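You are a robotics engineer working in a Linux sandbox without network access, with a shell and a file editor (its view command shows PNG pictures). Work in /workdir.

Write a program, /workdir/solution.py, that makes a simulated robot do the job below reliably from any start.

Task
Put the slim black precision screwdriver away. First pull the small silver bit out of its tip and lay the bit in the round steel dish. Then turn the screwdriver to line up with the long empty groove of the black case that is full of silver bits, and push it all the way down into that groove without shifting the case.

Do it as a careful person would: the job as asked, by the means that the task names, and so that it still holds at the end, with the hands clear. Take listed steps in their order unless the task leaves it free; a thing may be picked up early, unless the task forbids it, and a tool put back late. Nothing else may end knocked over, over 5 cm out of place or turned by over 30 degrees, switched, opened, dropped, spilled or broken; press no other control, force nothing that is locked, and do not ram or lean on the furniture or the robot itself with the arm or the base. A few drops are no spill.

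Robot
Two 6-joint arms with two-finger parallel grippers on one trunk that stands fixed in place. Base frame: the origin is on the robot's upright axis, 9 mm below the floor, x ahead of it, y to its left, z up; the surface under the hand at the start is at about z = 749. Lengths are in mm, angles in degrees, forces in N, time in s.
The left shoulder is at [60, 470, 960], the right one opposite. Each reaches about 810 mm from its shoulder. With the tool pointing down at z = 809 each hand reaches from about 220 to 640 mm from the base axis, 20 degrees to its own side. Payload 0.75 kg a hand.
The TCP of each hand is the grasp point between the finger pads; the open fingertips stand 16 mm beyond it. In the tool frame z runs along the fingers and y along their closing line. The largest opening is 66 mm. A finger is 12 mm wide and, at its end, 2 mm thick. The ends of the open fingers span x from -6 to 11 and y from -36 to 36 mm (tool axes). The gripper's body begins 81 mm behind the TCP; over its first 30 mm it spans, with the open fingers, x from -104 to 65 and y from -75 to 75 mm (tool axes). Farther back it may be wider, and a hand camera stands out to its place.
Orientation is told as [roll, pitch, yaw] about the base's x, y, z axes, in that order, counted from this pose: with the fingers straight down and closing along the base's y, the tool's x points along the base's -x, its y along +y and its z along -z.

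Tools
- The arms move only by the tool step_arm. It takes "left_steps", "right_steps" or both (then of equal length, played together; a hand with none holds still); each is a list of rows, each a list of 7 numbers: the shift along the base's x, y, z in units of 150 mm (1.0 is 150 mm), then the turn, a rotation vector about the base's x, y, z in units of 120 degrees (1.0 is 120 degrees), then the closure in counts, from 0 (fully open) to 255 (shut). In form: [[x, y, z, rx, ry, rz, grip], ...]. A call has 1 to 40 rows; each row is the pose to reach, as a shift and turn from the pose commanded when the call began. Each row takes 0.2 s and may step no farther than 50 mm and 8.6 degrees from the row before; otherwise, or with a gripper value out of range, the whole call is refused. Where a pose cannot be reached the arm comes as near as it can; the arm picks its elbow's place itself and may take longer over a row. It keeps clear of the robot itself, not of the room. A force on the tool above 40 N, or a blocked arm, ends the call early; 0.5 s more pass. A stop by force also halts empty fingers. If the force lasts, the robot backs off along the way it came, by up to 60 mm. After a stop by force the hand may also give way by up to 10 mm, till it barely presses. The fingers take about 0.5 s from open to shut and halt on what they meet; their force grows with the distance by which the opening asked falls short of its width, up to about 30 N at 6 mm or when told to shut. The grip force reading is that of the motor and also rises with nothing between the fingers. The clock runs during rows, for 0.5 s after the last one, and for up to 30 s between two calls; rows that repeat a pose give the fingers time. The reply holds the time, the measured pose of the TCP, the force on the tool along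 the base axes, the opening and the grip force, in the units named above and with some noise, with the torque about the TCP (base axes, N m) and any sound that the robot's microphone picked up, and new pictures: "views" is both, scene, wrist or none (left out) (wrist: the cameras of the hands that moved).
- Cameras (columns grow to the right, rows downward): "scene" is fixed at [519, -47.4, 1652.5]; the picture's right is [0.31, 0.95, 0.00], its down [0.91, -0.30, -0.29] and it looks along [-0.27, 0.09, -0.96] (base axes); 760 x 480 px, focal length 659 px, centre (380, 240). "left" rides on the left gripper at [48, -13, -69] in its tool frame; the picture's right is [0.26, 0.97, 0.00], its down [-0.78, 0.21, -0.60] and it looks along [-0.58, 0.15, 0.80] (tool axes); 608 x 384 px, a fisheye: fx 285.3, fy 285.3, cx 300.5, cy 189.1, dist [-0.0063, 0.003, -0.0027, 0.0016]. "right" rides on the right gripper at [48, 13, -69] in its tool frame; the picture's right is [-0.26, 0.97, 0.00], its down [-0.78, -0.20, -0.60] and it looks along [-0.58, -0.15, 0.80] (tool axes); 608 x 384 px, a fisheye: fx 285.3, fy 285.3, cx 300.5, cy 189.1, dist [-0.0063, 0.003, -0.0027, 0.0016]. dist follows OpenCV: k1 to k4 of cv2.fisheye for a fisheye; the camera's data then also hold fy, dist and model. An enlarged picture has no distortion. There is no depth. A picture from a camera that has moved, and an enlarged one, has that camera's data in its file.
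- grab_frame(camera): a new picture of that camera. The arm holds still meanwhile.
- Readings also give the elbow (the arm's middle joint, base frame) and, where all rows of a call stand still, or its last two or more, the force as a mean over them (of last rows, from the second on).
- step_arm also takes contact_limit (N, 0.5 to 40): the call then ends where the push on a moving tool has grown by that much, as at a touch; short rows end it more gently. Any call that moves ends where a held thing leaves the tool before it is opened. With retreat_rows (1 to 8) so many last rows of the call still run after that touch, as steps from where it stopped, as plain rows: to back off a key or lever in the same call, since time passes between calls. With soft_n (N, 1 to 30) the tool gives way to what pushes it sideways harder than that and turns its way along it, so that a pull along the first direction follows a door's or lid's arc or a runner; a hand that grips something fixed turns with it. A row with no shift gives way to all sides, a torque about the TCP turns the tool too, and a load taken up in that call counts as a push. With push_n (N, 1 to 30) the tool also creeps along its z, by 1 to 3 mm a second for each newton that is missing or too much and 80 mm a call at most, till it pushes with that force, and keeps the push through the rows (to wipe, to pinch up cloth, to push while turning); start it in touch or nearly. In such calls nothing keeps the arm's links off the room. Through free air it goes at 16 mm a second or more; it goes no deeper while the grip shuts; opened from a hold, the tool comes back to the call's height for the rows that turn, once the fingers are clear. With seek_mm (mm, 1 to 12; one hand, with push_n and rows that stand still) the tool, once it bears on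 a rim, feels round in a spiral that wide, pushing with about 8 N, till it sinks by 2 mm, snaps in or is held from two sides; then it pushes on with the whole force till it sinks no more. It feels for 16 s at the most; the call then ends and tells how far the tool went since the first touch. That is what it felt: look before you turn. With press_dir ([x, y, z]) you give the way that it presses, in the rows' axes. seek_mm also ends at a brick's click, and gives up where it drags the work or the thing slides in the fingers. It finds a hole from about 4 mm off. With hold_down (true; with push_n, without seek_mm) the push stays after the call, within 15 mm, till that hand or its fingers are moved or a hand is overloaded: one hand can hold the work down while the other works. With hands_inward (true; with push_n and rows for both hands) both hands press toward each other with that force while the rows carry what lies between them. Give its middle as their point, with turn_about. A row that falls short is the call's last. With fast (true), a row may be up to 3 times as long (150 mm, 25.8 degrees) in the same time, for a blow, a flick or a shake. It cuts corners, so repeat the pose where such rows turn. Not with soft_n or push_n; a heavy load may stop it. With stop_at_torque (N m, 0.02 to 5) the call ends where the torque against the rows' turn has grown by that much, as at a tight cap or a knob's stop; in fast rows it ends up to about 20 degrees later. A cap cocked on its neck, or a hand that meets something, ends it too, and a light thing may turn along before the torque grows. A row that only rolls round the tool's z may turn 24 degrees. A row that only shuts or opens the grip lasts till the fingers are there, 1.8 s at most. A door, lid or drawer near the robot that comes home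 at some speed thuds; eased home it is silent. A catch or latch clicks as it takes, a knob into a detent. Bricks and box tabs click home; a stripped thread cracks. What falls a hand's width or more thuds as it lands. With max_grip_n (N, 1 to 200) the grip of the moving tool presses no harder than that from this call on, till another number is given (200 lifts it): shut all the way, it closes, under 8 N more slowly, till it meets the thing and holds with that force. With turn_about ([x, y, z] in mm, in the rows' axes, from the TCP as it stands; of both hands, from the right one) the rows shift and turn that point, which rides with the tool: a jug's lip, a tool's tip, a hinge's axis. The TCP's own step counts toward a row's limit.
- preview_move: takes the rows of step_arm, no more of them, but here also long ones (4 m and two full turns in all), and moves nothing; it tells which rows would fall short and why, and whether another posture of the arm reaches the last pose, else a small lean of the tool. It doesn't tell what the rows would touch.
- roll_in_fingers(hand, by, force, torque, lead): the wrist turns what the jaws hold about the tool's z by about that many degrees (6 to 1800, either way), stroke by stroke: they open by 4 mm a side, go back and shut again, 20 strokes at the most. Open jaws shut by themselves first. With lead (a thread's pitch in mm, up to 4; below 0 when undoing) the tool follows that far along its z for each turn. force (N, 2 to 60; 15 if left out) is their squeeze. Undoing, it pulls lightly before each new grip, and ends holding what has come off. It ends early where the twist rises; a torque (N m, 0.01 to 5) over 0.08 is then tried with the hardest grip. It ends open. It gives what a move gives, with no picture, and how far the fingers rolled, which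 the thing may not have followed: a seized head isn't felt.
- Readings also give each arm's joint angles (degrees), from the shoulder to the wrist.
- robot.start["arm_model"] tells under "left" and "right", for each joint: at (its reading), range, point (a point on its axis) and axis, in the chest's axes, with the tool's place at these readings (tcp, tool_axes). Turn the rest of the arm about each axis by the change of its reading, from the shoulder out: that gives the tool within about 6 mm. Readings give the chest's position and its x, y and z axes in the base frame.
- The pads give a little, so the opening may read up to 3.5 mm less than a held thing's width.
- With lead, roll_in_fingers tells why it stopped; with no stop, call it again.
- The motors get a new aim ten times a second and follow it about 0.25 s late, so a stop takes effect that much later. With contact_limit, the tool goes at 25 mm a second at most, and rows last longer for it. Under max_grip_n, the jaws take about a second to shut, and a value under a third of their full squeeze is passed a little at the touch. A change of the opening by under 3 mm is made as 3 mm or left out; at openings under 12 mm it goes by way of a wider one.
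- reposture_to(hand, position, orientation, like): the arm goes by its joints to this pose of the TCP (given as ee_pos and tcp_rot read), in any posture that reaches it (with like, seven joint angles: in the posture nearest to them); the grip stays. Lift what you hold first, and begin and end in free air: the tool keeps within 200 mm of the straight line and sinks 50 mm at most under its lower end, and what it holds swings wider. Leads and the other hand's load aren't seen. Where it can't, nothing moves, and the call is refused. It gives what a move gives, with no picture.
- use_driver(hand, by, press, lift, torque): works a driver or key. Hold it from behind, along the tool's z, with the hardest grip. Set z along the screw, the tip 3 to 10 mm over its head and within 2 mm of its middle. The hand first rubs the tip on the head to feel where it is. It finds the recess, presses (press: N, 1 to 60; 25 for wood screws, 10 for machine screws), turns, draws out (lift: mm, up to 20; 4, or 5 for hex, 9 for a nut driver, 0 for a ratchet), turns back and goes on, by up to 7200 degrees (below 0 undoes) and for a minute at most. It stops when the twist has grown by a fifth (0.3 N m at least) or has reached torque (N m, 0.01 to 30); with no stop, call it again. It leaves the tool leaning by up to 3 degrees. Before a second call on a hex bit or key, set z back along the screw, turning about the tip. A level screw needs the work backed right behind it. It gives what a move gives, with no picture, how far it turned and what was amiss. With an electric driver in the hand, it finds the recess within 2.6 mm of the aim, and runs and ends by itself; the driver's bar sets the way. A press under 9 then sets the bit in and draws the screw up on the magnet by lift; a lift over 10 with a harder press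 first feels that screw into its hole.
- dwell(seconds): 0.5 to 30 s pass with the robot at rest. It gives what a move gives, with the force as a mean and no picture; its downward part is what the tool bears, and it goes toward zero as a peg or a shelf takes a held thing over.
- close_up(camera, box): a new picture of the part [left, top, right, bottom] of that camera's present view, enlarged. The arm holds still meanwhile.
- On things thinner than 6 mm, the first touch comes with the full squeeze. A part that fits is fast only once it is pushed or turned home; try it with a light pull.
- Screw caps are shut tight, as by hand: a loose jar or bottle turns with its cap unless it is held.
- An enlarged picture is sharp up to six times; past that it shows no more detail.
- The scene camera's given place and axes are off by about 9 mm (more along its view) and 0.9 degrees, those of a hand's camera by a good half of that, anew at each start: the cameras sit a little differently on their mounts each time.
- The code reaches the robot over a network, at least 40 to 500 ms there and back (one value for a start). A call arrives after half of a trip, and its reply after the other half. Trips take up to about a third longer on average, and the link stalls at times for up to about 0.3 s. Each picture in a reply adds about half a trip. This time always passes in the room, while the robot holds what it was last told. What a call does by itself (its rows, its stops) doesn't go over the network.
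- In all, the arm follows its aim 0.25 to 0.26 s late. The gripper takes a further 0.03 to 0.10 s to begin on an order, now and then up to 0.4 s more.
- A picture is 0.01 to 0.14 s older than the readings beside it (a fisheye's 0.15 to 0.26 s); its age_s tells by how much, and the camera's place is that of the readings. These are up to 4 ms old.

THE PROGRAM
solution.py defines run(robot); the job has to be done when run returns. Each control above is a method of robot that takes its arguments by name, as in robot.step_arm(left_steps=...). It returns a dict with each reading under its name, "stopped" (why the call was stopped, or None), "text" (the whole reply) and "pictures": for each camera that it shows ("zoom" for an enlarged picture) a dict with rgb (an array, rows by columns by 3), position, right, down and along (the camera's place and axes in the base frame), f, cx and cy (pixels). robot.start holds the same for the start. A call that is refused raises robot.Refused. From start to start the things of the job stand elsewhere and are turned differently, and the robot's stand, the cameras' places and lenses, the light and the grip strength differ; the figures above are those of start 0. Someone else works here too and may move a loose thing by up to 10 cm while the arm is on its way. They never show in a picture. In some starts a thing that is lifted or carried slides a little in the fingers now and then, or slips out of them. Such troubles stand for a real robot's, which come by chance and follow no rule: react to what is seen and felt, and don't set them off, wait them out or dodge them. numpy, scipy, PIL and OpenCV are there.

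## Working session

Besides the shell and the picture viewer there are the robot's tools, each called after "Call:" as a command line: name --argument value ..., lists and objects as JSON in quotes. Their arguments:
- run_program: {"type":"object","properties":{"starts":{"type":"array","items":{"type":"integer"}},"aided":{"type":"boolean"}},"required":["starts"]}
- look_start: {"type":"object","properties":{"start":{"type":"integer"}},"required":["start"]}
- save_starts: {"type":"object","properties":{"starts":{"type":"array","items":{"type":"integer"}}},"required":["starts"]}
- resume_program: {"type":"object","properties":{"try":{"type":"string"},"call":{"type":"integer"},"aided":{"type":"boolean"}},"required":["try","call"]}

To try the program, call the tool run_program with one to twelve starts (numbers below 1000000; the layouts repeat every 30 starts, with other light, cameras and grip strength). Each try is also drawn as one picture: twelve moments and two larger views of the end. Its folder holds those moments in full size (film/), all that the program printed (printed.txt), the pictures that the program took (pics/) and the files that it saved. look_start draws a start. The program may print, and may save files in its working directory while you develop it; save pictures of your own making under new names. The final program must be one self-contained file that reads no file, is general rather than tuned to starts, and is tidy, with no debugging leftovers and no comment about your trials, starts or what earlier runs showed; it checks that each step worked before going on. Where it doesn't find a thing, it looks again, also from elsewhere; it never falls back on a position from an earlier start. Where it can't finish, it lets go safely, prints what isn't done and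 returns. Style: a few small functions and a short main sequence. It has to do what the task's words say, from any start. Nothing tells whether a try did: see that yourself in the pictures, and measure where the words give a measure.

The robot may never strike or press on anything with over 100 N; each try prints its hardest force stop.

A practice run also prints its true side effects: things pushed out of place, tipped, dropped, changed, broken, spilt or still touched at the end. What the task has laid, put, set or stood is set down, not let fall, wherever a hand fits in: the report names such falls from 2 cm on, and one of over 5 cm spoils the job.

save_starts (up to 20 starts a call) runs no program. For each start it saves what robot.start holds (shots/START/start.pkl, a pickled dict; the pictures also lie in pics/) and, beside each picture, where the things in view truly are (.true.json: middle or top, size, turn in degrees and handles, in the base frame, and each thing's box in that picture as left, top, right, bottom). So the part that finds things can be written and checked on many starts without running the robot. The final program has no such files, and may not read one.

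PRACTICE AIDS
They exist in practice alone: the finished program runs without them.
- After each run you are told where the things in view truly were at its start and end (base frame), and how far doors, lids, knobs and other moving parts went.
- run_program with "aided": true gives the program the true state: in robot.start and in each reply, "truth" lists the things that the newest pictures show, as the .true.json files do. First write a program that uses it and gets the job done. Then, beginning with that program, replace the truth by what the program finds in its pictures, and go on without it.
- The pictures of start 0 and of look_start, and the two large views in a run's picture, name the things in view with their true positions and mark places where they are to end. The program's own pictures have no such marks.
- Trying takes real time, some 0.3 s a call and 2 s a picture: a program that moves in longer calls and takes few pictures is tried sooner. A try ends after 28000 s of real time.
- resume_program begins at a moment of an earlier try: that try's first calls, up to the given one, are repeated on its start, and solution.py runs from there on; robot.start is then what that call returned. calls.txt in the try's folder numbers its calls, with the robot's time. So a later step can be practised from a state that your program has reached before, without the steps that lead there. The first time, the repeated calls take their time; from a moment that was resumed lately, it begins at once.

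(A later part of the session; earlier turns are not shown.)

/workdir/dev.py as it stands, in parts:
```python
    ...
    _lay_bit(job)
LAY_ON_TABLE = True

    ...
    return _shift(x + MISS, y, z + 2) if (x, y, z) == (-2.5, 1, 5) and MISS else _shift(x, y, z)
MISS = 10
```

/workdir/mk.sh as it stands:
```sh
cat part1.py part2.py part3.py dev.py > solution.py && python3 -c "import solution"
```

```bash
cd /workdir && cat part1.py
```

```text
"""Puts the precision screwdriver away: its bit into the steel dish, itself into the case's groove.

The right hand holds the screwdriver and the left hand takes the bit. The joints' readings are some
millimetres and degrees off, so each hand finds its own fingertips and its target in its own camera
and closes the gap between them. Lengths are in mm, angles in degrees, poses are 4 x 4 matrices.
"""
from collections import namedtuple

import cv2
import numpy as np
from numpy.linalg import inv, norm
from scipy.ndimage import gaussian_filter1d, map_coordinates
from scipy.spatial.transform import Rotation


class Trouble(Exception):
    """A step did not work."""


# ---------------------------------------------------------------- geometry

UP = np.array([0., 0., 1.])
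DOWN = np.diag([-1., 1., -1.])      # tool axes with the fingers straight down


def rot(axes, angles):
    return Rotation.from_euler(axes, angles, degrees=True).as_matrix()


def pose(R=np.eye(3), p=(0, 0, 0)):
    T = np.eye(4)
    T[:3, :3], T[:3, 3] = R, p
    return T


def shift(x=0., y=0., z=0.):
    return pose(p=(x, y, z))


def moved(T, by):
    return shift(*by) @ T


def apply(T, points):
    return np.asarray(points, float) @ T[:3, :3].T + T[:3, 3]


def turned(vector):
    return Rotation.from_rotvec(vector, degrees=True).as_matrix()


def turn_between(A, B):
    return Rotation.from_matrix(B[:3, :3] @ A[:3, :3].T).as_rotvec(degrees=True)


def heading(T):
    return np.degrees(np.arctan2(T[1, 0], T[0, 0]))


def upright(T):
    """The same place and x axis, rolled so that y is level."""
    slope = -np.degrees(np.arcsin(T[2, 0]))
    return pose(rot('ZY', [heading(T), slope]), T[:3, 3])


def level(T, z):
    return pose(rot('z', heading(T)), (*T[:2, 3], z))


def apart(A, B):
    return norm((A - B)[:3, 3])


def pitched(angle):
    """Tool axes pointing down and, by this angle, away from the side of the hand's camera."""
    return pose(rot('y', -angle) @ DOWN)


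# ---------------------------------------------------------------- shapes, each a list of convex pieces

def lathe(profile):
    a = np.linspace(0, 2 * np.pi, 20, endpoint=False)
    rings = [np.c_[np.full(20, x), r * np.cos(a), r * np.sin(a)] for x, r in profile]
    return [np.vstack(pair) for pair in zip(rings, rings[1:])]


def slab(half_x, half_y, radius, heights, x=0.):
    a = np.linspace(0, np.pi / 2, 8)
    corner = np.c_[half_x - radius + radius * np.cos(a), half_y - radius + radius * np.sin(a)]
    rim = np.vstack([corner * s for s in ((1, 1), (-1, 1), (-1, -1), (1, -1))]) + (x, 0)
    return [np.vstack([np.c_[rim, np.full(32, z)] for z in heights])]


def fingers(gap, sections):
    """Both fingers, from the middle between their tips; a section is (z, x from, x to, thickness)."""
    return [np.array([(x, side * (gap / 2 + y), z) for z, x0, x1, t in sections
                      for x in (x0, x1) for y in (0, t)]) for side in (-1, 1)]


def placed(T, pieces):
    return [apply(T, piece) for piece in pieces]


FINGER_END = [(0, -5, 5, 1.5), (-30, -8.8, 11.5, 14.2)]
FINGER_ROOT = [(-28, -18, 12, 20), (-46, -18, 12, 20)]
WHOLE_FINGER = [(0, -5, 5, 1.5), (-70, -16, 23, 40)]

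# Screwdriver: x runs along it from its middle to the socket. Case: x runs from the groove to the bits.
SOCKET, BIT_OUT, DRIVER_RADIUS = 54., 12., 6.
GROOVE_X, CASE_HEIGHT = -35.8, 20.
DISH_FLOOR, DISH_HEIGHT, DISH_RADIUS = 14., 29., 52.
CASE_TOP = slab(53, 65, 7, [CASE_HEIGHT - 2.5, CASE_HEIGHT - 2])
GROOVE = slab(7.6, 61, 5, [CASE_HEIGHT], GROOVE_X)

# `origin` and `seen_at` are heights over the table; a fit worse than `least_fit` is not believed.
Thing = namedtuple('Thing', 'name shape origin seen_at least_fit')
DRIVER = Thing('screwdriver', lathe([(-52.6, 6.5), (-42, 6.5), (-29, 5.6), (-19, 5.6), (-18, 5.95), (27.5, 5.95),
                                     (35, 3.85), (SOCKET, 3.72)]), 6., 6., .5)
DRIVER_CAP = lathe([(-54, 5.4), (-52.8, 5.9)])
DRIVER_END = lathe([(-54, 7), (-51, 7)])
DRIVER_CORE = lathe([(-52, 4.5), (-30, 4.5)])
DRIVER_HOLD = lathe([(-22, 8), (2, 8)]) + lathe([(SOCKET, 2.4), (SOCKET + BIT_OUT, 2.4)])
FRONT = Thing('front', lathe([(0, 6), (SOCKET + BIT_OUT, 6)]), 6., 6., .62)
CASE = Thing('case', slab(53, 65, 7, [0, CASE_HEIGHT]), 0., 12., .68)
DISH = Thing('dish', slab(DISH_RADIUS, DISH_RADIUS, DISH_RADIUS, [DISH_HEIGHT]), 0., 22., .62)


# ---------------------------------------------------------------- pictures

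class View:
    """A picture with its camera. `hidden` marks what the hand itself covers."""

    def __init__(self, picture):
        self.rgb = picture['rgb'].astype(np.float32)
        self.f, self.centre = picture['f'], np.array([picture['cx'], picture['cy']]) - .5
        axes = np.array([picture['right'], picture['down'], picture['along']]).T
        self.pose = pose(Rotation.from_matrix(axes).as_matrix(), picture['position'])
        self.fisheye = picture.get('model') == 'fisheye'
        self.light = cv2.GaussianBlur(self.rgb[..., 0] - .25 * self.rgb[..., 2], (0, 0), .8)
        self.hidden = np.zeros(self.light.shape, np.uint8)
        if self.fisheye:
            rows, columns = np.indices(self.light.shape)
            self.hidden[np.hypot(columns - self.centre[0], rows - self.centre[1]) > self.f] = 1

    def project(self, points):
        q = apply(inv(self.pose), points)
        if self.fisheye:
            r = norm(q[..., :2], axis=-1, keepdims=True) + 1e-9
            return q[..., :2] / r * np.arctan2(r, q[..., 2:]) * self.f + self.centre
        return q[..., :2] / np.maximum(q[..., 2:], 1) * self.f + self.centre

    def scale(self, point):
        """Pixels per mm at a point."""
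        return self.f / norm(point - self.pose[:3, 3])

    def cover(self, pieces, grow=0):
        mask = np.zeros(self.light.shape, np.uint8)
        for piece in pieces:
            corners = np.clip(self.project(piece), -5e3, 5e3).round().astype(np.int32)
            cv2.fillConvexPoly(mask, cv2.convexHull(corners), 1)
        return cv2.dilate(mask, np.ones((2 * grow + 1, 2 * grow + 1), np.uint8))

    def sample(self, points):
        """The colours at a grid of points, and whether each point is in plain sight."""
        u, v = np.moveaxis(self.project(points).astype(np.float32), -1, 0)
        hidden = cv2.remap(self.hidden, u, v, cv2.INTER_NEAREST, borderValue=1)
        return cv2.remap(self.rgb, u, v, cv2.INTER_LINEAR), hidden == 0


def outline(view, T, pieces, hidden):
    """Visible points on a shape's outline, in its own frame, with their outward normals in the picture."""
    points, normals = [], []
    for piece in pieces:
        uv = view.project(apply(T, piece))
        depth = apply(inv(view.pose) @ T, piece)[:, 2]
        a = cv2.convexHull(uv.astype(np.float32), returnPoints=False)[:, 0]
        b = np.roll(a, -1)
        lengths = norm(uv[b] - uv[a], axis=1) + 1e-9
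        ends = np.cumsum(lengths)
        at = np.arange(2, ends[-1], max(4, ends[-1] / 800))
        k = np.searchsorted(ends, at)
        a, b, t = a[k], b[k], 1 - (ends[k] - at) / lengths[k]
        t = t * depth[a] / (t * depth[a] + (1 - t) * depth[b])
        points.append(piece[a] + t[:, None] * (piece[b] - piece[a]))
        normals.append((uv[b] - uv[a])[:, ::-1] * (1, -1) / lengths[k, None])
    points, normals = np.vstack(points), np.vstack(normals)
    u, v = (view.project(apply(T, points)) + 2.5 * normals).round().astype(int).T
    keep = (u > 4) & (v > 4) & (u < hidden.shape[1] - 5) & (v < hidden.shape[0] - 5)
    keep[keep] = (hidden | view.cover(placed(T, pieces)))[v[keep], u[keep]] == 0
    return points[keep], normals[keep]


def find_edges(image, uv, normals, reach):
    """For each point the sharpest step from dark to light along its normal, and that step's contrast."""
    steps = np.arange(-reach - 8, reach + 8.01, .5)
    u, v = np.moveaxis(uv[:, None] + steps[:, None] * normals[:, None], -1, 0)
    lines = np.dstack([map_coordinates(channel, [v, u], order=1, mode='nearest') for channel in cv2.split(image)])
    sharp, soft = (2 * gaussian_filter1d(lines, width, 1, order=1, mode='nearest') for width in (1.5, 8))
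    size = np.sqrt((sharp ** 2).mean(2)) + 1e-6
    rise = (size - np.sqrt((soft ** 2).mean(2))) * (1 + sharp.mean(2) / size) / 2
    level = np.maximum(np.roll(lines.mean(2), 5, axis=1), 0) + 15
    score = rise / np.sqrt(level) * np.exp(-.5 * (steps / (1.2 * reach)) ** 2)
    rows, k = np.arange(len(uv)), score[:, 16:-16].argmax(1) + 16
    k += rise[rows[:, None], k[:, None] + np.arange(-2, 3)].argmax(1) - 2
    before, peak, after = (rise[rows, k + i] for i in (-1, 0, 1))
    fine = np.clip((after - before) / (2 * np.maximum(2 * peak - before - after, 1e-6)), -1, 1)
    return uv + (steps[k] + .5 * fine)[:, None] * normals, peak / level[rows, k]


# A dark shape in an image; `hidden` gives, for a pose, the mask of where its outline cannot be seen.
Part = namedtuple('Part', 'pieces image least_contrast hidden', defaults=[lambda T: 0])


def rough_fit(view, guess, parts, doubt, blur):
    """Of many small shifts and turns of the guess, the one whose outlines best follow the picture's slopes."""
    outlines = []
    for part in parts:
        points, normals = outline(view, guess, part.pieces, view.hidden | part.hidden(guess))
        smooth = cv2.GaussianBlur(np.log(np.atleast_3d(part.image).mean(2).clip(0) + 20), (0, 0), blur)
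        slope = np.dstack(np.gradient(smooth)[::-1]) * blur * (1 - view.hidden[..., None])
        every = len(points) // 70 + 1
        outlines.append((points[::every], normals[::every], np.pad(slope, ((1, 1), (1, 1), (0, 0)))))
    chance = np.random.default_rng(0)
    tries = chance.uniform(-1, 1, (4000, 6)) * doubt * (1.7, 1.7, 1.7, .7, .7, 1)
    for spread in (.3, .2, .1, 0):
        score = 0
        for points, normals, slope in outlines:
            uv = view.project(apply(guess, points + tries[:, None, :3] + np.cross(np.radians(tries[:, None, 3:]), points)))
            u, v = np.moveaxis(np.clip(uv + 1.5, 0, np.array(slope.shape[1::-1]) - 1).astype(int), -1, 0)
            score += np.tanh(5 * (slope[v, u] * normals).sum(2)).sum(1)
        leaders = tries[np.argsort(-score * (1 - .02 * ((tries / doubt) ** 2).sum(1)))[:30]]
        tries = np.tile(leaders, (30, 1)) + chance.normal(0, spread, (900, 6)) * doubt
    return leaders[0]


def fit(view, guess, parts, doubt, slack=.3, rough=True):
    """Moves a pose till the outlines of its parts lie on the picture's edges.

    `doubt` is how far the guess may be off along and about its axes. Returns the pose and, for each
    part, the share of its outline that lies within `slack` of an edge.
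    """
    def at(x):
        return guess @ pose(turned(x[3:]), x[:3])

    def misses(x):
        return ((view.project(apply(at(x), points)) - edges) * normals).sum(1)

    pixels, stiffness = view.scale(guess[:3, 3]), np.diag(1 / np.square(doubt))
    reach = np.clip(max(doubt[:3]) * pixels / (3 if rough else 6), 6, 40)
    x = rough_fit(view, guess, parts, doubt, reach / 3) if rough else np.zeros(6)
    for reach in [*np.geomspace(reach, 4, 6), 4, 4]:
        found = []
        for number, part in enumerate(parts):
            points, normals = outline(view, at(x), part.pieces, view.hidden | part.hidden(at(x)))
            if len(points) < (1 if number else 15):
                return guess, np.zeros(len(parts))
            edges, contrast = find_edges(part.image, view.project(apply(at(x), points)), normals, round(reach))
            found.append((points, normals, edges, contrast > part.least_contrast, np.full(len(points), number)))
        points, normals, edges, clear, numbers = map(np.concatenate, zip(*found))
        for _ in range(5):
            miss = misses(x)
            slopes = np.array([(misses(x + .01 * step) - miss) / .01 for step in np.eye(6)])
            scale = max(.8, reach / 4)
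            weights = clear / (1 + (miss / scale) ** 2) / (2.5 * scale) ** 2
            x = x - np.linalg.solve(slopes * weights @ slopes.T + stiffness, slopes @ (weights * miss) + stiffness @ x)
    good = clear & (abs(misses(x)) < max(1.6, slack * pixels))
    return at(x), np.array([good[numbers == number].mean() for number in range(len(parts))])


def without_glints(image, size):
    """The picture without bright specks narrower than so many pixels."""
    size = int(np.clip(size, 2, 14)) | 1
    return cv2.morphologyEx(image, cv2.MORPH_OPEN, np.ones((size, size), np.uint8))


def greyness(rgb):
    return 1 - (rgb[..., 0] - rgb[..., 2]) / (rgb[..., 0] + rgb[..., 2] + 30)


def colourfulness(view):
    return np.clip(1 - greyness(cv2.GaussianBlur(view.rgb, (0, 0), 1.2)), 0, .25) * 400


def cap_edge(view):
    """Seen from behind, the screwdriver's black body ends at the near edge of its silver cap."""
    return Part(DRIVER_CAP, 255 - cv2.GaussianBlur(view.rgb, (0, 0), .8), .015,
                lambda T: 1 - view.cover(placed(T, DRIVER_CORE)))


def fit_driver(view, guess, doubt, covered=()):
    rgb = cv2.GaussianBlur(view.rgb, (0, 0), .8)
    behind = not covered and apply(inv(guess), view.pose[:3, 3])[0] < -60
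    parts = [Part(DRIVER.shape, without_glints(rgb, 1.5 * view.scale(guess[:3, 3])), .015,
                  lambda T: view.cover(placed(T, DRIVER_END if behind else covered), 2))]
    if behind:
        parts.append(cap_edge(view))
    T, shares = fit(view, guess, parts, np.multiply(doubt, (1, 1, 1, .001, 1, 1)))
    return upright(T), .8 * shares[0] + .2 * shares[-1]


def fit_driver_front(view, guess, doubt):
    return fit_driver(view, guess, doubt, DRIVER_HOLD)


def fit_dish(view, guess, doubt):
    T, shares = fit(view, guess, [Part(DISH.shape, colourfulness(view), .015)], np.minimum(doubt, (99, 99, 99, 1, 1, 1)), 2)
    return T, shares[0]


def fit_case(view, guess, doubt):
    """By its grey top, since the walls mirror the table; the groove tells which way round it lies."""
    top = Part(CASE_TOP, cv2.erode(cv2.medianBlur(colourfulness(view), 5), None), .035)
    groove = Part(GROOVE, cv2.GaussianBlur(view.rgb.mean(2), (0, 0), 1.2), .008)
    T, top_share = fit(view, guess, [top], doubt, .8)
    _, groove_share = fit(view, T, [groove], (.7, .7, .3, .1, .1, .2), .8, rough=False)
    return T, (top_share[0] * groove_share[0]) ** .5


def fit_thing(view, thing, guess, doubt):
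    """The thing's pose in a close picture, `doubt` mm or so from the guess, and how well it fits, from 0 to 1."""
    fitter = fit_driver if thing is DRIVER else fit_driver_front if thing is FRONT else fit_case if thing is CASE else fit_dish
    return fitter(view, guess, (doubt, doubt, doubt, min(doubt / 3, 4), min(doubt / 3, 4), doubt / 2))


def best(results):
    return max(results, key=lambda result: result[1])


def socket_empty(view, driver):
    """Without the bit, the socket's mouth is a black hole."""
    y, z = np.mgrid[-1:1.1:.5, -1:1.1:.5]
    mouth, _ = view.sample(apply(driver, np.dstack([0 * y + SOCKET, y, z])))
    return np.median(mouth) < .15 * np.median(view.rgb)


def lying_bit(view, place, reach, on_wood):
    """The bit near a place, seen as a small, long patch of sharp edges on a plain ground; None if there is none."""
    y, x = np.mgrid[-reach - 15:reach + 15:1 / 3, -reach - 15:reach + 15:1 / 3]
    rgb, seen = view.sample(np.dstack([x, y, 0 * x]) + place)
    fine, coarse = (cv2.GaussianBlur(np.log(rgb + 40), (0, 0), width) for width in (1, 2))
    sharpness, tint = norm(fine - coarse, axis=2), coarse - coarse.mean(2, keepdims=True)
    ground = (norm(tint - np.median(tint, (0, 1)), axis=2) < .45) | (not on_wood)
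    for least in np.maximum((.07, .045, .03, .02), 5 * np.median(sharpness)):
        sharp = cv2.morphologyEx(np.uint8((sharpness > least) | ~seen), cv2.MORPH_CLOSE, np.ones((7, 7), np.uint8))
        for patch in cv2.findContours(sharp, cv2.RETR_LIST, cv2.CHAIN_APPROX_SIMPLE)[0]:
            patch = np.float32(patch) / 3 - reach - 15
            (u, v), (a, b), angle = cv2.minAreaRect(patch)
            if 13 < max(a, b) < 27 and 4.5 < min(a, b) < 10 and cv2.contourArea(patch) > .45 * a * b:
                around = seen & (abs(np.hypot(x - u, y - v) - 19) < 5)
                plain = np.mean((ground & (sharpness < .04))[around])
                note('   #%d bit' % view.n, np.array([u, v, a, b, angle]), float(least), cv2.contourArea(patch) / a / b, plain)
                if np.hypot(u, v) < reach and plain > (.75 if on_wood else .5):
                    return pose(rot('z', angle + 90 * (b > a)), place + (u, v, 0))


# ---------------------------------------------------------------- the table from above

CELL = 1.5
PLAN_X, PLAN_Y = np.meshgrid(np.arange(160, 700, CELL), np.arange(-420, 560, CELL), indexing='ij')


def plan(view, z):
    """The picture laid flat at a height: its colours, what is in sight, and its lightness against the wood."""
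    rgb, seen = view.sample(np.dstack([PLAN_X, PLAN_Y, np.full_like(PLAN_X, z)]))
    light = rgb[..., 0] - .25 * rgb[..., 2]
    wood = seen & (greyness(rgb) < .82) & (light > 50)
    return rgb, seen, light / (np.median(light[wood]) if wood.any() else 255)


def average(image, angle, region):
    """The picture's mean over a region around each cell; `region` tests x and y in axes turned by the angle."""
    n = int(95 / CELL)
    inside = region(*np.tensordot(rot('z', -angle)[:2, :2], CELL * np.mgrid[-n:n + 1, -n:n + 1], 1))
    return cv2.filter2D(image.astype(np.float32), -1, (inside / inside.sum()).astype(np.float32))


def likeness(view, thing, table):
    """For each turn and each cell of the plan, how much the picture looks like the thing there."""
    rgb, seen, light = plan(view, table + thing.seen_at)
    if thing is DRIVER:
        around = cv2.morphologyEx(cv2.GaussianBlur(light, (0, 0), 1), cv2.MORPH_CLOSE, np.ones((15, 15), np.uint8))
        like = np.clip((1 - light / np.maximum(around, .4)) * 1.6, 0, 1) * (around > .45) * seen
        busy = np.maximum(like, light < .45) * seen
        return [average(like, a, lambda x, y: (abs(x) < 50) & (abs(y) < 4))
                - 1.5 * average(busy, a, lambda x, y: (abs(x) < 55) & (abs(abs(y) - 15) < 4))
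                - .3 * average(busy, a, lambda x, y: (abs(abs(x) - 78) < 8) & (abs(y) < 6)) for a in range(0, 180, 5)]
    if thing is CASE:
        like = np.where(seen, np.clip((.62 - light) / .3, 0, 1), .4)
        return [average(like, a, lambda x, y: np.maximum(abs(x) - 53, abs(y) - 65) < -6)
                - average(like, a, lambda x, y: abs(np.maximum(abs(x) - 53, abs(y) - 65) - 12) < 5)
                for a in range(0, 180, 5)]
    lit = seen & (light > .7)
    wood = np.median(greyness(rgb)[lit]) if lit.any() else .5
    like = np.where(seen, np.clip((greyness(rgb) - wood) / (.93 - wood), 0, 1) * np.clip(light * 4 - .6, 0, 1), .4)
    return [average(like, 0, lambda x, y: np.hypot(x, y) < 42)
            - average(like, 0, lambda x, y: abs(np.hypot(x, y) - 60) < 5)]


def candidates(view, thing, table, count=3):
    """Rough poses where the picture looks most like the thing, the likeliest first."""
    scores = np.array(likeness(view, thing, table))
    best, found = scores.max(0), []
    while len(found) < count and best.max() > .3:
        i, j = np.unravel_index(best.argmax(), best.shape)
        place = (PLAN_X[i, j], PLAN_Y[i, j], table + thing.origin)
        found.append(pose(rot('z', 5 * scores[:, i, j].argmax()), place))
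        best[np.hypot(PLAN_X - place[0], PLAN_Y - place[1]) < 60] = 0
    return found


def bare_spot(view, table, driver):
    """A place within reach of both hands with much bare table around it; the screwdriver does not count."""
    _, seen, light = plan(view, table)
    light = cv2.GaussianBlur(light, (0, 0), 1)
    rough = cv2.morphologyEx(light, cv2.MORPH_GRADIENT, np.ones((5, 5), np.uint8)) > .22
    along, across, _ = np.moveaxis(apply(inv(driver), np.dstack([PLAN_X, PLAN_Y, 0 * PLAN_X + table])), -1, 0)
    bare = seen & (light > .5) & ~rough | (abs(along) < 80) & (abs(across) < 20)
    room = cv2.distanceTransform(bare.astype(np.uint8), cv2.DIST_L2, 5) * CELL
    score = np.minimum(room, 90) - .15 * np.hypot(PLAN_X - 340, PLAN_Y - 10)
    score[np.hypot(PLAN_X - 60, abs(PLAN_Y) + 470) > 610] = -np.inf
    i, j = np.unravel_index(score.argmax(), score.shape)
    return np.array([PLAN_X[i, j], PLAN_Y[i, j], table])
```

```bash
cd /workdir && sed -i 's/^LAY_ON_TABLE = True/LAY_ON_TABLE = False/; s/^MISS = 10/MISS = 0/' dev.py && sh mk.sh && grep -v "down\|   #" runs/026_start13/notes.txt | cut -c1-150 | tail -60; grep -n "#" runs/026_start13/notes.txt | tail -5
```

```text
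[0] == look_around
[9] == measure_fingers
[11] tips left [ 4.2 -5.7 19.5] 0.99
[15] tips right [10.3  5.2 14.1] 0.94
[17] == pull_bit
[39] at grasp [-8.2 -0.2 -4.1] want [-8.   0.  -3.1] [  8.2 -14.8   9.4]
[41] STOPPED stopped in row 4 (left hand): the held thing left the tool; the commanded pose is now the measured one
[41] PRINT pull_bit: the left arm was stopped: stopped in row 4 (left hand): the held thing left the tool; the commanded pose is now the measured one
[63] at grasp [-7.3  0.8 -4.2] want [-8.   0.  -3.1] [13.2 22.6 -1. ]
[66] held q 0.85 0.92 11.4 [-6.9  0.  -3.1] [-4.8 -0.3 -4.6] [ -0.5 -10.8   0.1]
[100] at grasp [-7.9 -0.2 -5.7] want [-8.   0.  -3.9] [ 3.3 11.6 11.1]
[103] held q 0.76 0.95 11.2 [-5.5 -0.  -3.9] [-4.9 -0.3 -4.4] [ 0.2 -2.   0.2]
[104] SOUND heard: thud
[104] STOPPED stopped in row 12 (right hand): the held thing left the tool; the commanded pose is now the measured one
[104] PRINT pull_bit: the right arm was stopped: stopped in row 12 (right hand): the held thing left the tool; the commanded pose is now the measured 
[128] at grasp [-7.8 -0.9 -5.9] want [-8.   0.  -3.9] [ 2.8  6.1 13. ]
[131] held q 0.71 0.82 11.4 [-7.1  0.2 -3.9] [-6.2 -0.2 -7.3] [-0.6  1.3 -0.3]
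[134] held q 1.0 0.99 11.4 [-6.8 -0.3 -7.3] [-6.3 -0.1 -5.9] [-0.6 -0.6  0. ]
[149] at pinch [58.9 -0.2 -4.1] want [58.5  0.  -4.5]
[150] pinched 1.7
[151] SOUND heard: pop
[152] pulled 1.7 [85.8 -1.6 -1.9]
[153] == lay_bit
[155] SOUND heard: thud
[155] STOPPED stopped in row 8 (right hand): the held thing left the tool; the commanded pose is now the measured one
[155] PRINT lay_bit: the right arm was stopped: stopped in row 8 (right hand): the held thing left the tool; the commanded pose is now the measured on
[170] in dish 1.7 [ 4.2 -2.1  5.3]
[175] PRINT lay_bit: the bit is not seen in the dish
[209] == lay_driver
[227] PRINT lay_driver: the right hand does not see the screwdriver
[264] PRINT lay_driver: the right hand does not see the screwdriver
[300] PRINT lay_driver: the right hand does not see the screwdriver
[336] PRINT lay_driver: the right hand does not see the screwdriver
[372] PRINT lay_driver: the right hand does not see the screwdriver
[408] PRINT lay_driver: the right hand does not see the screwdriver
[444] PRINT lay_driver: the right hand does not see the screwdriver
[480] PRINT lay_driver: the right hand does not see the screwdriver
[480] PRINT Traceback (most recent call last):
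  File "solution.py", line 1030, in run
    try: _run(_Robot(robot))
         ~~~~^^^^^^^^^^^^^^^
  File "solution.py", line 976, in run
    persist(step, job, 8 if step in (pull_bit, lay_driver) else 3)
    ~~~~~~~^^^^^^^^^^^^^^^^^^^^^^^^^^^^^^^^^^^^^^^^^^^^^^^^^^^^^^^
  File "solution.py", line 964, in persist
    return step(job)
  File "solution.py", line 898, in lay_driver
    take_driver(job)
    ~~~~~~~~~~~^^^^^
  File "solution.py", line 746, in take_driver
    pick_up(job, hand, hold)
    ~~~~~~~^^^^^^^^^^^^^^^^^
  File "solution.py", line 712, in pick_up
    seen = sight(job, hand, DRIVER, shift(-75, 0, 115) @ pitched(8))
  File "solution.py", line 659, in sight
    raise Trouble(f'the {hand.name} hand does not see the {thing.name}')
<run_path>.Trouble: the right hand does not see the screwdriver

151:   #175 screw d12 q0.70 [ 365.  -113.5  761.9] [ 20.5  30.  -15.2] [ 0.8 -0.7  4.5]
153:   #199 screw d12 q0.92 [ 367.2 -109.9  758.3] [16.7 25.1  3.2] [-0.3  0.3  4.7]
154:   #199 screw d12 q0.70 [ 364.8 -113.2  761.8] [ 20.6  31.3 -15.3] [ 0.9 -0.8  4.5]
156:   #223 screw d12 q0.93 [ 367.8 -109.1  758.2] [3.8 9.4 3.1] [ 0.3 -0.2 -0.3]
157:   #223 screw d12 q0.95 [ 367.6 -109.4  759.1] [ 11.6  19.7 -18. ] [ 0.2 -0.2 -0.4]
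```

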